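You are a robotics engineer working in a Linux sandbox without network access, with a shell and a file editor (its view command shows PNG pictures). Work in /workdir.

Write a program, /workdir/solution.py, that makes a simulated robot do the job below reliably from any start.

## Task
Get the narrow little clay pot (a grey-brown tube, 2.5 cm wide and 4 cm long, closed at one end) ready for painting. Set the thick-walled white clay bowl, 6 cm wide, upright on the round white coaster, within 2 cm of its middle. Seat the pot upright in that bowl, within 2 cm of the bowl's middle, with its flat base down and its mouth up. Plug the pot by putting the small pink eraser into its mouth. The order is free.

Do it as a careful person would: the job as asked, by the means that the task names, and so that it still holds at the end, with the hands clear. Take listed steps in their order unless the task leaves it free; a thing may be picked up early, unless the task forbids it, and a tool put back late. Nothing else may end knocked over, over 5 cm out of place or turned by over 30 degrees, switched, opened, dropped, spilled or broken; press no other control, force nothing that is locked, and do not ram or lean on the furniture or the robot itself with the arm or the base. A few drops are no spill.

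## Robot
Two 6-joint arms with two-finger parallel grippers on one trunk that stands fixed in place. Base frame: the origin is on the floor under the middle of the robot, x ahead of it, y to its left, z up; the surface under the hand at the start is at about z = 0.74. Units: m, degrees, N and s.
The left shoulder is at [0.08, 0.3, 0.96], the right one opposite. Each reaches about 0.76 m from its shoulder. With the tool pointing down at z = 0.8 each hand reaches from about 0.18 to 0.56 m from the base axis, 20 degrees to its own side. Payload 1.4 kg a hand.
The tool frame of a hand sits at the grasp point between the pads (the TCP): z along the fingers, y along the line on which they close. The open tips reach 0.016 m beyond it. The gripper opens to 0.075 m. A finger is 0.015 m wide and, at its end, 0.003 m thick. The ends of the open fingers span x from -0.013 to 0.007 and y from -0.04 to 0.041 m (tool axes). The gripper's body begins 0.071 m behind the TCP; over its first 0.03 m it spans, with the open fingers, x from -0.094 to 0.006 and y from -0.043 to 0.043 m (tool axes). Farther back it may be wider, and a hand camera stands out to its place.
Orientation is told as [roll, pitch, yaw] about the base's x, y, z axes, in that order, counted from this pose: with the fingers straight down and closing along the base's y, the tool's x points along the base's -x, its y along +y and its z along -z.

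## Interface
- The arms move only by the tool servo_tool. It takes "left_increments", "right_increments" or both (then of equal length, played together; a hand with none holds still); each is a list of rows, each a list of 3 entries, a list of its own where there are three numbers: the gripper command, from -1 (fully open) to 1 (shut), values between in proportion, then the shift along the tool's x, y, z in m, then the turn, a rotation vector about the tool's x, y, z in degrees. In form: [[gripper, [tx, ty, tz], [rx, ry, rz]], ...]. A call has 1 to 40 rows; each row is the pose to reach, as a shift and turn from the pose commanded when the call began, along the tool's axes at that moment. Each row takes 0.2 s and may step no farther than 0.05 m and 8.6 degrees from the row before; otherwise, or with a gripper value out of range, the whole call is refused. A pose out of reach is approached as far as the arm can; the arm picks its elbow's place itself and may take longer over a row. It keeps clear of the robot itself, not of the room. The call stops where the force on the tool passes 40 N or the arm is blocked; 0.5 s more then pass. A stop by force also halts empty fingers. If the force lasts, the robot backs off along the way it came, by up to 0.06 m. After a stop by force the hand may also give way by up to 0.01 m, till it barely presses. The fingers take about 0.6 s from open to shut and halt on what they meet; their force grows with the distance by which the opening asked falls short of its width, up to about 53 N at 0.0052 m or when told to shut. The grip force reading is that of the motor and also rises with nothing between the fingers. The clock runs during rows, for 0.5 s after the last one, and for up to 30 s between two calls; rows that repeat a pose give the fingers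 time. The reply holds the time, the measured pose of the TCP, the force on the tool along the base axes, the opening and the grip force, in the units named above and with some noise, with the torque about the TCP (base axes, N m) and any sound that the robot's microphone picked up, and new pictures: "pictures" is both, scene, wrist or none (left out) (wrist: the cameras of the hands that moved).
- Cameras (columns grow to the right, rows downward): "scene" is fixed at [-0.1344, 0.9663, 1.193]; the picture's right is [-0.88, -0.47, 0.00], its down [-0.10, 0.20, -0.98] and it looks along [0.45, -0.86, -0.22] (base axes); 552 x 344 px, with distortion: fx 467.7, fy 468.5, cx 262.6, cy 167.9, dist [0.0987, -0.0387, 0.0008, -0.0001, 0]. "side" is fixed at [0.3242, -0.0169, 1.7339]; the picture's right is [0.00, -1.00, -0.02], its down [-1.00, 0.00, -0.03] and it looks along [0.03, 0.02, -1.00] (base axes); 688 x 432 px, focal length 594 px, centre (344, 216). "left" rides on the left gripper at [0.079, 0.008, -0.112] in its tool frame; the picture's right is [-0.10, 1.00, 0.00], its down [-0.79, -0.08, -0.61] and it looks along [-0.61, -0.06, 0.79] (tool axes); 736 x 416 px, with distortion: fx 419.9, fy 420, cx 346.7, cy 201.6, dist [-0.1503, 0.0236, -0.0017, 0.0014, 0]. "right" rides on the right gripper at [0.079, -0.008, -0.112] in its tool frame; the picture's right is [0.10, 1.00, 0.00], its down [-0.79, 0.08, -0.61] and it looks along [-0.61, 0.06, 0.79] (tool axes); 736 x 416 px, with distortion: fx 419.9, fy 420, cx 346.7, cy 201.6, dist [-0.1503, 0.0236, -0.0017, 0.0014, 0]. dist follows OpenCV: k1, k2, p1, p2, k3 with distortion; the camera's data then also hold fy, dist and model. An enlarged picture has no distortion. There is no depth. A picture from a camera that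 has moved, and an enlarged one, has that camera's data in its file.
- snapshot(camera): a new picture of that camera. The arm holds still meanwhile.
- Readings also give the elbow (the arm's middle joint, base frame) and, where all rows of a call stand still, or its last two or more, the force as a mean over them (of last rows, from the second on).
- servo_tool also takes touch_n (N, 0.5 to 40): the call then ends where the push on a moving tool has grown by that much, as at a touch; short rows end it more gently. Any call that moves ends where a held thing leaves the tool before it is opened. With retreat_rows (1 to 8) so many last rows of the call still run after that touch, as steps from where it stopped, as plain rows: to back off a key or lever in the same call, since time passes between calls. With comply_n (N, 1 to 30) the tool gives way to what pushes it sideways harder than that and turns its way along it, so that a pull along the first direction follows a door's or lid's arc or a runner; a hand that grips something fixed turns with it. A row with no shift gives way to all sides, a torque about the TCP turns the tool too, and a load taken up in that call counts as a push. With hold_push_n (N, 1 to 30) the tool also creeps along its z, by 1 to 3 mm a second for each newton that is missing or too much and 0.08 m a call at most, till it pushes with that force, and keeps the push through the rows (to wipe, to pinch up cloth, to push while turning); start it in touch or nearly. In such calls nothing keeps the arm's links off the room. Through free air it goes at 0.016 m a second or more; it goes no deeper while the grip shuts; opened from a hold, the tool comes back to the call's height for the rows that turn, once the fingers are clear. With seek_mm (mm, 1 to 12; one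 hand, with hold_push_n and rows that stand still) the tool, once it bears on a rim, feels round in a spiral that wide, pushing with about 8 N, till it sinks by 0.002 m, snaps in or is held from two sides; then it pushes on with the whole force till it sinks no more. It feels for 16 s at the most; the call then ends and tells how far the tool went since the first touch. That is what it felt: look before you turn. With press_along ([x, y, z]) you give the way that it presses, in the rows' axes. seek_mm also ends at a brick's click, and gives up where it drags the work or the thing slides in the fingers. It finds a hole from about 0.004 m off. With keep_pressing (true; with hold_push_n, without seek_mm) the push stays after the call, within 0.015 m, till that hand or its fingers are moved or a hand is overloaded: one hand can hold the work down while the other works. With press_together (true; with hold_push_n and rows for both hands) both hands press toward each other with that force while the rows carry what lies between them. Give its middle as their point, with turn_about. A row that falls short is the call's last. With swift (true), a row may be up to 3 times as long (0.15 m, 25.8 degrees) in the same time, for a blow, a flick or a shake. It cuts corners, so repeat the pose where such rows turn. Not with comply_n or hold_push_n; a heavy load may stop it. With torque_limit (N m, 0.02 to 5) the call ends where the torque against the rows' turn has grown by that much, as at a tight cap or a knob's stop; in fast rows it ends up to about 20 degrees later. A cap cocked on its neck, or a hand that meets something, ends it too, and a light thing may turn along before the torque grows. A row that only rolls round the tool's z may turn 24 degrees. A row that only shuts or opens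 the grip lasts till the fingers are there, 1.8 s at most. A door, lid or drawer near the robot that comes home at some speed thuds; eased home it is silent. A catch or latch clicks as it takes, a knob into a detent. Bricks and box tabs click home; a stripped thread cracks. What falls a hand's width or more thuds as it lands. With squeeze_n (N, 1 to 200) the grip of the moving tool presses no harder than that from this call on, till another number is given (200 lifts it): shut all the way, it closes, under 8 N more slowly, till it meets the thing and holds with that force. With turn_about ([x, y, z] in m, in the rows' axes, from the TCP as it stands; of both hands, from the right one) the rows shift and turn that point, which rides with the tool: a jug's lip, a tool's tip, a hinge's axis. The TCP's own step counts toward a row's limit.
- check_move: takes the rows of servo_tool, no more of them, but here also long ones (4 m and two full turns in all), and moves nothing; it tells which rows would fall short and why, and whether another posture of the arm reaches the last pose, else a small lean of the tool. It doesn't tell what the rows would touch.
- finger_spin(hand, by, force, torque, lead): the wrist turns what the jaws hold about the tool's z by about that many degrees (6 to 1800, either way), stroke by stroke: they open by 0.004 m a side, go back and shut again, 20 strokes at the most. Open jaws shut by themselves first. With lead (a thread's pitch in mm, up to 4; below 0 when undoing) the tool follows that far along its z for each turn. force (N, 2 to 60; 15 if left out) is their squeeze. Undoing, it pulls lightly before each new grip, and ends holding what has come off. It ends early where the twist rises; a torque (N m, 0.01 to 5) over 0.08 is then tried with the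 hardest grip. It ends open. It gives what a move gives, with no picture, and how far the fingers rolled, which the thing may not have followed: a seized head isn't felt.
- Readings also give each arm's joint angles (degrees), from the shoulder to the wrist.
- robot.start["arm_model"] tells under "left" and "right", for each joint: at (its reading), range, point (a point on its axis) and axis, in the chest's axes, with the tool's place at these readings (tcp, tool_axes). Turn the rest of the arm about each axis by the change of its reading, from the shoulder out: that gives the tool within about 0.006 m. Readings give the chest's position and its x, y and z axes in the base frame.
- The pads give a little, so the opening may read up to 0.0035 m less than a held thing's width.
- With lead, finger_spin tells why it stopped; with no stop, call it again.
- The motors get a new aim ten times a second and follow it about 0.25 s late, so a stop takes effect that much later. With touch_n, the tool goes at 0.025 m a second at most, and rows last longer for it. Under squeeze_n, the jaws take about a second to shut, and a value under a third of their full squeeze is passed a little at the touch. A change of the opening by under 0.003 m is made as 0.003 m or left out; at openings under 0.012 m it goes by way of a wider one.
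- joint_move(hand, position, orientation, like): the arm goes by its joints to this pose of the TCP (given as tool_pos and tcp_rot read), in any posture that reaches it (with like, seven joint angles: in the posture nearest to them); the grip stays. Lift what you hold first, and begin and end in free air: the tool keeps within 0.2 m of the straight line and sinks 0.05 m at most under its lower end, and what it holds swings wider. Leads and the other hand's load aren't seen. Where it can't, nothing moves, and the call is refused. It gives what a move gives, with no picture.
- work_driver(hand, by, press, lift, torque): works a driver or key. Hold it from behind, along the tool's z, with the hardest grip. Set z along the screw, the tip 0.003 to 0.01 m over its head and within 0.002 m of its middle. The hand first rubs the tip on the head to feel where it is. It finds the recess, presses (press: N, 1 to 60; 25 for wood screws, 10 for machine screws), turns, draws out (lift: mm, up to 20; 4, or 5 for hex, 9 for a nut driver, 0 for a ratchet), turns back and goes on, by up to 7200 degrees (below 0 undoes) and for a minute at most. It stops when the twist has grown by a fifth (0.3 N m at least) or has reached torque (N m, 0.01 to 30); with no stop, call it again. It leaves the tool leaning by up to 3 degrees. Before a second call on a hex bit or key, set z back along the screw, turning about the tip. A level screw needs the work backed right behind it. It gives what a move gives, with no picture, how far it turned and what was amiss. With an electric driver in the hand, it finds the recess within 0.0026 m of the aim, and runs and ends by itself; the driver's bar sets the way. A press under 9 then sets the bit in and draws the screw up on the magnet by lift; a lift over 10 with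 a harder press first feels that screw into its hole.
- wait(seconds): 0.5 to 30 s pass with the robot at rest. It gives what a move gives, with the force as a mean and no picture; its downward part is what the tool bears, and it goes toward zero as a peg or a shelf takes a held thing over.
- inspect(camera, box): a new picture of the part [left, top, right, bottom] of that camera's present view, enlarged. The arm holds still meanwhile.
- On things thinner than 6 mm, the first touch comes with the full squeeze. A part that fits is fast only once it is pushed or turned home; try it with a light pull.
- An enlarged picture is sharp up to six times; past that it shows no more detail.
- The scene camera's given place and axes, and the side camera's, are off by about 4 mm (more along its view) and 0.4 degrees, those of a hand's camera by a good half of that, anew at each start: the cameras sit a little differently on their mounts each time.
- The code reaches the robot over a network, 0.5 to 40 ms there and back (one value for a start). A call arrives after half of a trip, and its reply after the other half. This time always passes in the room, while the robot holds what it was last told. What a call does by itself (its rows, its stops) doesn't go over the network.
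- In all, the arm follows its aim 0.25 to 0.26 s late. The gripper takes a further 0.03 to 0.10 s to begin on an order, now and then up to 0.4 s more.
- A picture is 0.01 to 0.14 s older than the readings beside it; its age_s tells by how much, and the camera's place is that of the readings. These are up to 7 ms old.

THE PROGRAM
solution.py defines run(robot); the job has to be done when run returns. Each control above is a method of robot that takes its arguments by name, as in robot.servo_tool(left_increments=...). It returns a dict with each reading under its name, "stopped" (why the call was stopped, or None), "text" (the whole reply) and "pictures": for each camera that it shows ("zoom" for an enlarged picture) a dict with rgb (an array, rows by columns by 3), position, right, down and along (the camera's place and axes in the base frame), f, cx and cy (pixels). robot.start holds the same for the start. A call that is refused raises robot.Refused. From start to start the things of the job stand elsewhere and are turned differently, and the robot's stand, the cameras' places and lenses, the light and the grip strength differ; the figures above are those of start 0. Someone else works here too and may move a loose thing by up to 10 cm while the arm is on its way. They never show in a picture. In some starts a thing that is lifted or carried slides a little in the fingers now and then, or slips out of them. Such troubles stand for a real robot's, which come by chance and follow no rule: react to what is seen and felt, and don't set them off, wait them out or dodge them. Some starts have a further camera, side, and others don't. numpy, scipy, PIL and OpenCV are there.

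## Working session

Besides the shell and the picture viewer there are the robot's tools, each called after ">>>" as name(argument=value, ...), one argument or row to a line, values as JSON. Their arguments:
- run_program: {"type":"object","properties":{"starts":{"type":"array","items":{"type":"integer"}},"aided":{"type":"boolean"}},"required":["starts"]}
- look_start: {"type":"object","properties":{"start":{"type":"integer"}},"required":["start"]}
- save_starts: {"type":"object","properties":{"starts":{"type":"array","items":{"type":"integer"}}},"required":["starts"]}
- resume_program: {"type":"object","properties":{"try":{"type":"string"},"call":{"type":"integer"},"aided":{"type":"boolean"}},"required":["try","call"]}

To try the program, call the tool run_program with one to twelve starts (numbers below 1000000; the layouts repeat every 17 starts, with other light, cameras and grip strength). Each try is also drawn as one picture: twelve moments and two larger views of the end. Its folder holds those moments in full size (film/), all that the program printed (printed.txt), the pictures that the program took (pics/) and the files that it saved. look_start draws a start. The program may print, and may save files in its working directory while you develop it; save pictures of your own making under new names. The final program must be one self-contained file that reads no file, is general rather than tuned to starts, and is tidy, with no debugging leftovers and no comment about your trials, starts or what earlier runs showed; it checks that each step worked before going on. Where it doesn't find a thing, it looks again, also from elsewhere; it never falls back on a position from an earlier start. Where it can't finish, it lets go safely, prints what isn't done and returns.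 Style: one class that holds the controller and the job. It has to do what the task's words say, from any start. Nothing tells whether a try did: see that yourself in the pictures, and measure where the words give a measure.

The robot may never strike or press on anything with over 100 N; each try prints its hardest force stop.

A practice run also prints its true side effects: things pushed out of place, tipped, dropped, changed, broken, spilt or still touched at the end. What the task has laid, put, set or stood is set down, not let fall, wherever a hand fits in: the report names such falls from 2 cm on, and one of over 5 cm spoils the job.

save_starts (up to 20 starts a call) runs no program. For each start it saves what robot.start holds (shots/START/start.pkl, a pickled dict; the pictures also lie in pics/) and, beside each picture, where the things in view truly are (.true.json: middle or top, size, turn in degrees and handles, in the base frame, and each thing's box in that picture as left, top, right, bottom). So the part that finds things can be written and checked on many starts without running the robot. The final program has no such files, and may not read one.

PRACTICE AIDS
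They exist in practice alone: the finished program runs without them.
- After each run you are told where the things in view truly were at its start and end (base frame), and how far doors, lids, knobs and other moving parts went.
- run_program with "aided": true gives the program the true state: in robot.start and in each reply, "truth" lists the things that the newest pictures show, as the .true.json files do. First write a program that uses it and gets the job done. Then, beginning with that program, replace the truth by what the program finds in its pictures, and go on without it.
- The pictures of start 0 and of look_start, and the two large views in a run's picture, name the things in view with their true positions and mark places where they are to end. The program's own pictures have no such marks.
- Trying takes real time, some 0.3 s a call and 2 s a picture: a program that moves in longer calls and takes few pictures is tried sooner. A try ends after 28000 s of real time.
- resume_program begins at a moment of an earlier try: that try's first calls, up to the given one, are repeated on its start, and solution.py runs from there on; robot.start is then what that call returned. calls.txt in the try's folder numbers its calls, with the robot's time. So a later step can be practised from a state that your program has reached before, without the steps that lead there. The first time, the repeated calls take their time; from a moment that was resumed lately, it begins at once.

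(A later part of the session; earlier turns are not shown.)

View /tmp/final_montage.png

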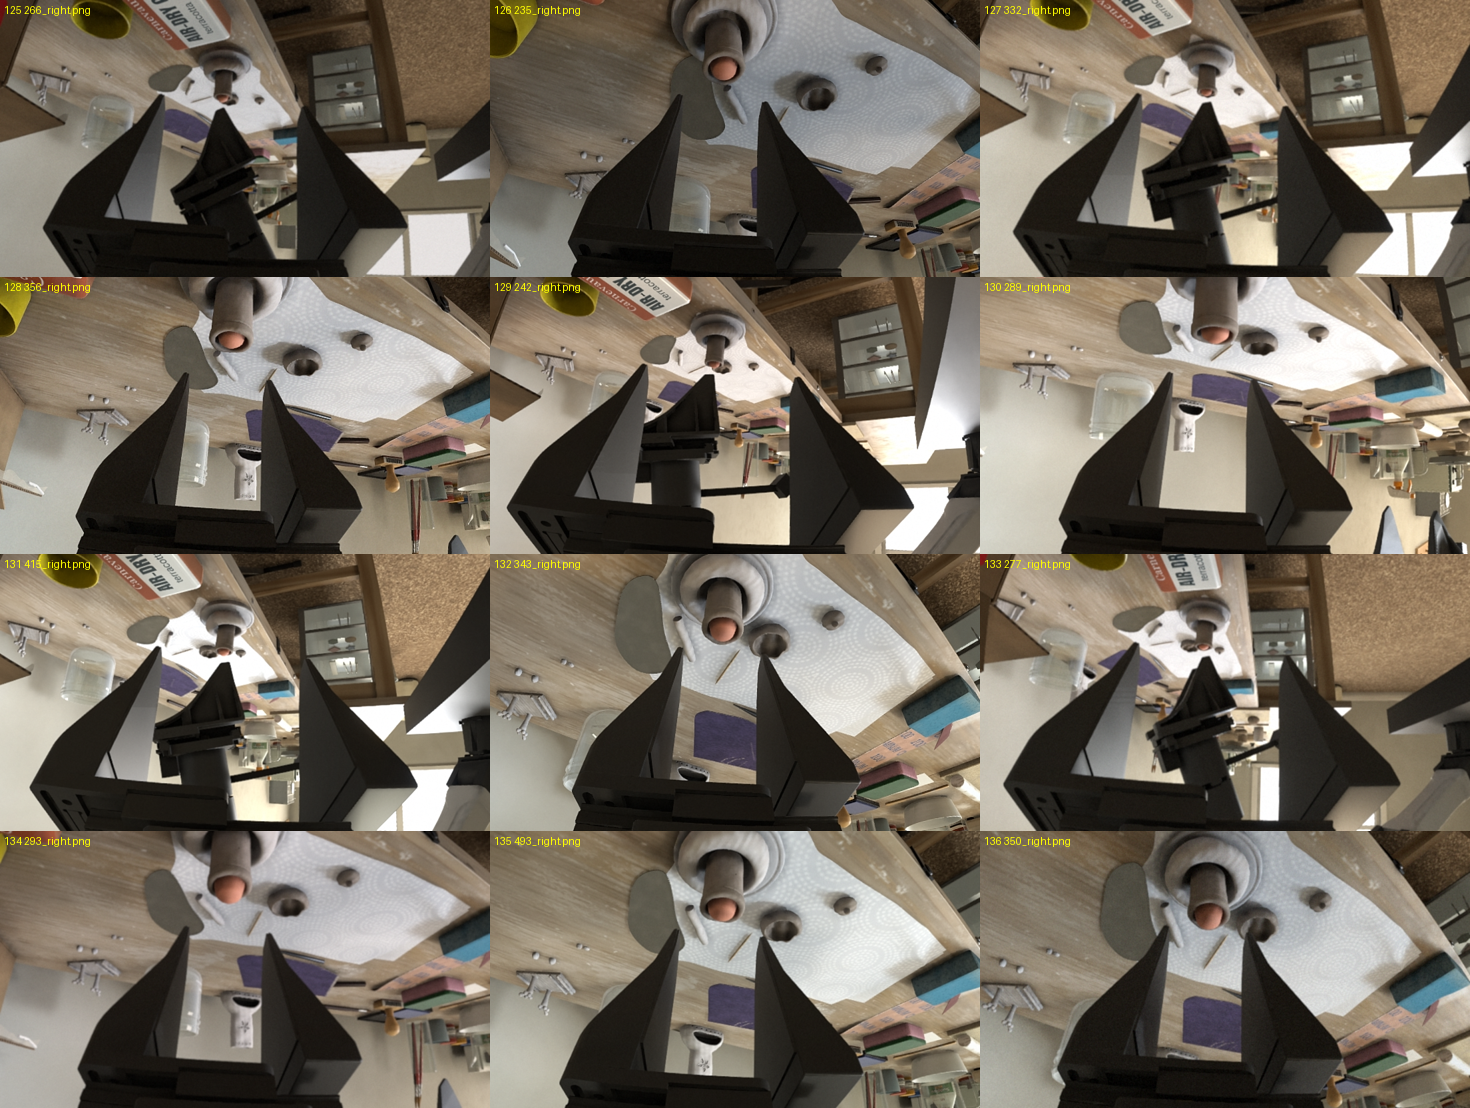

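```bash
cd /workdir && python3 - <<'E'
import glob, os
from PIL import Image, ImageDraw
W,H=490,300
M=Image.new('RGB',(W*3,H*4))
for i,s in enumerate((125,127,129,131,133,126)):
    for j,key in enumerate(('left','zoom')):
        p=sorted(glob.glob(f'runs/035_start{s}/pics/*_{key}.png'))[-1]
        im=Image.open(p).convert('RGB'); im.thumbnail((W,H))
        ImageDraw.Draw(im).text((4,4),f'{s} {os.path.basename(p)}',fill=(255,255,0))
        M.paste(im,((i%3)*W,((i//3)*2+j)*H))
M.save('/tmp/final_montage2.png')
E
```

```text
(no output)
```

View /tmp/final_montage2.png

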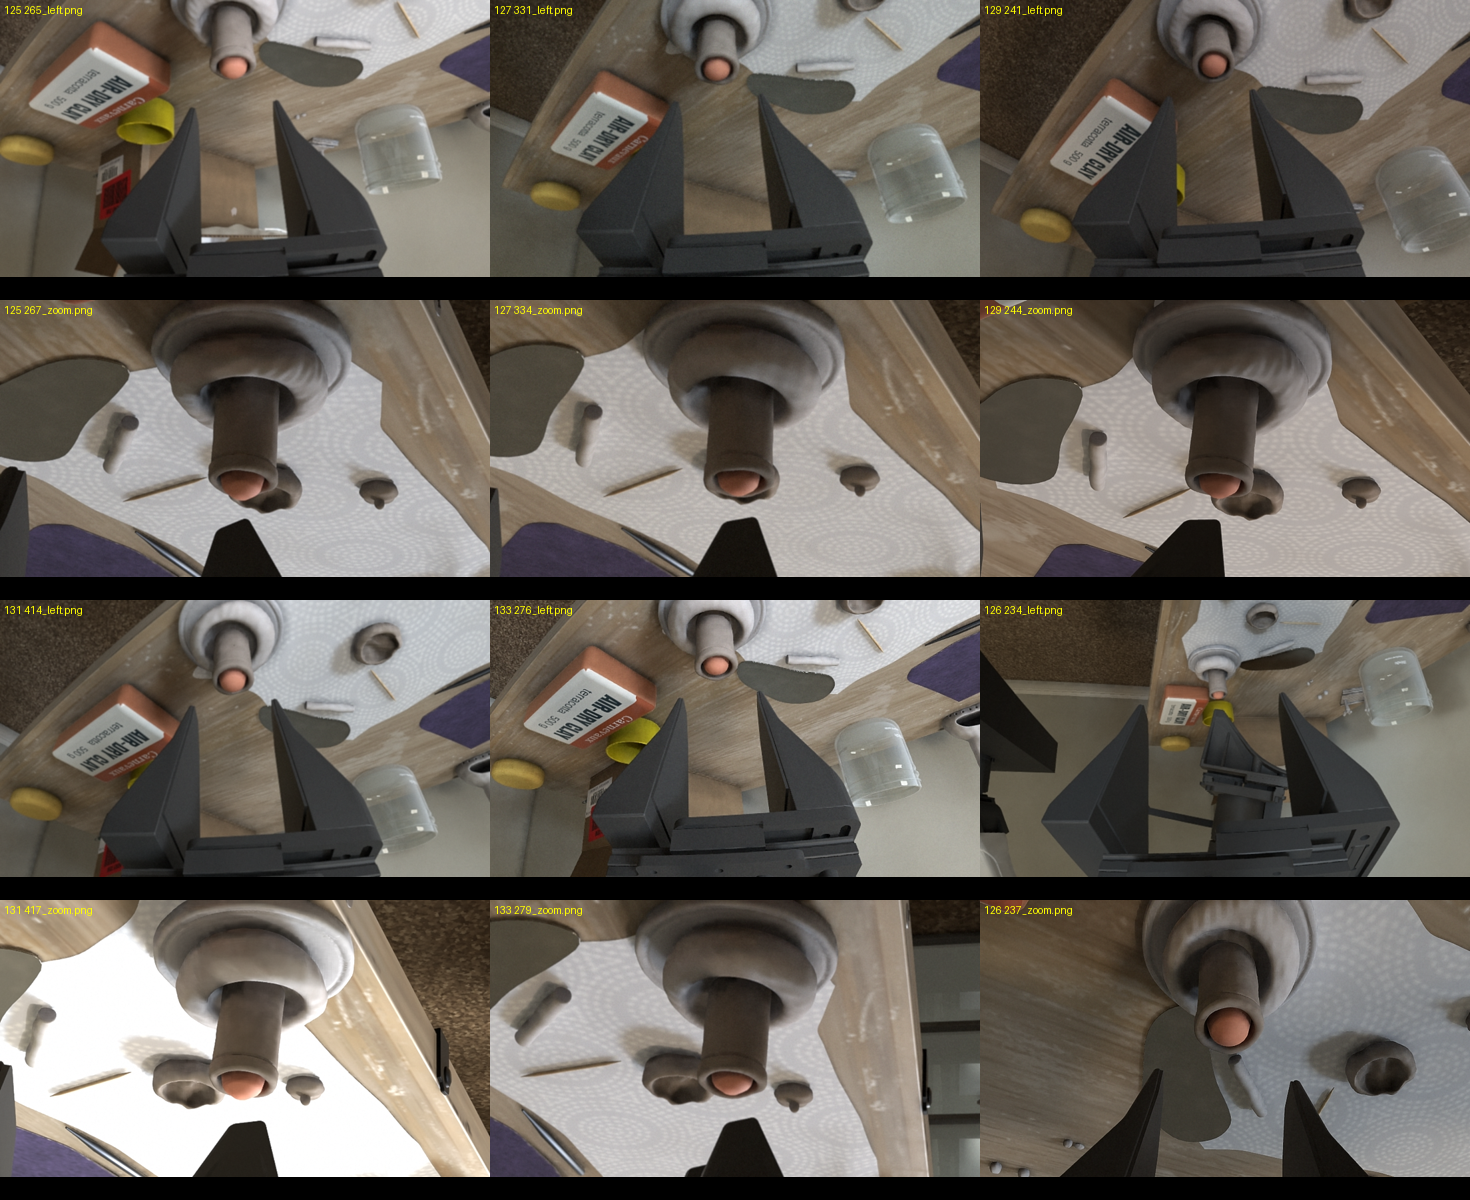

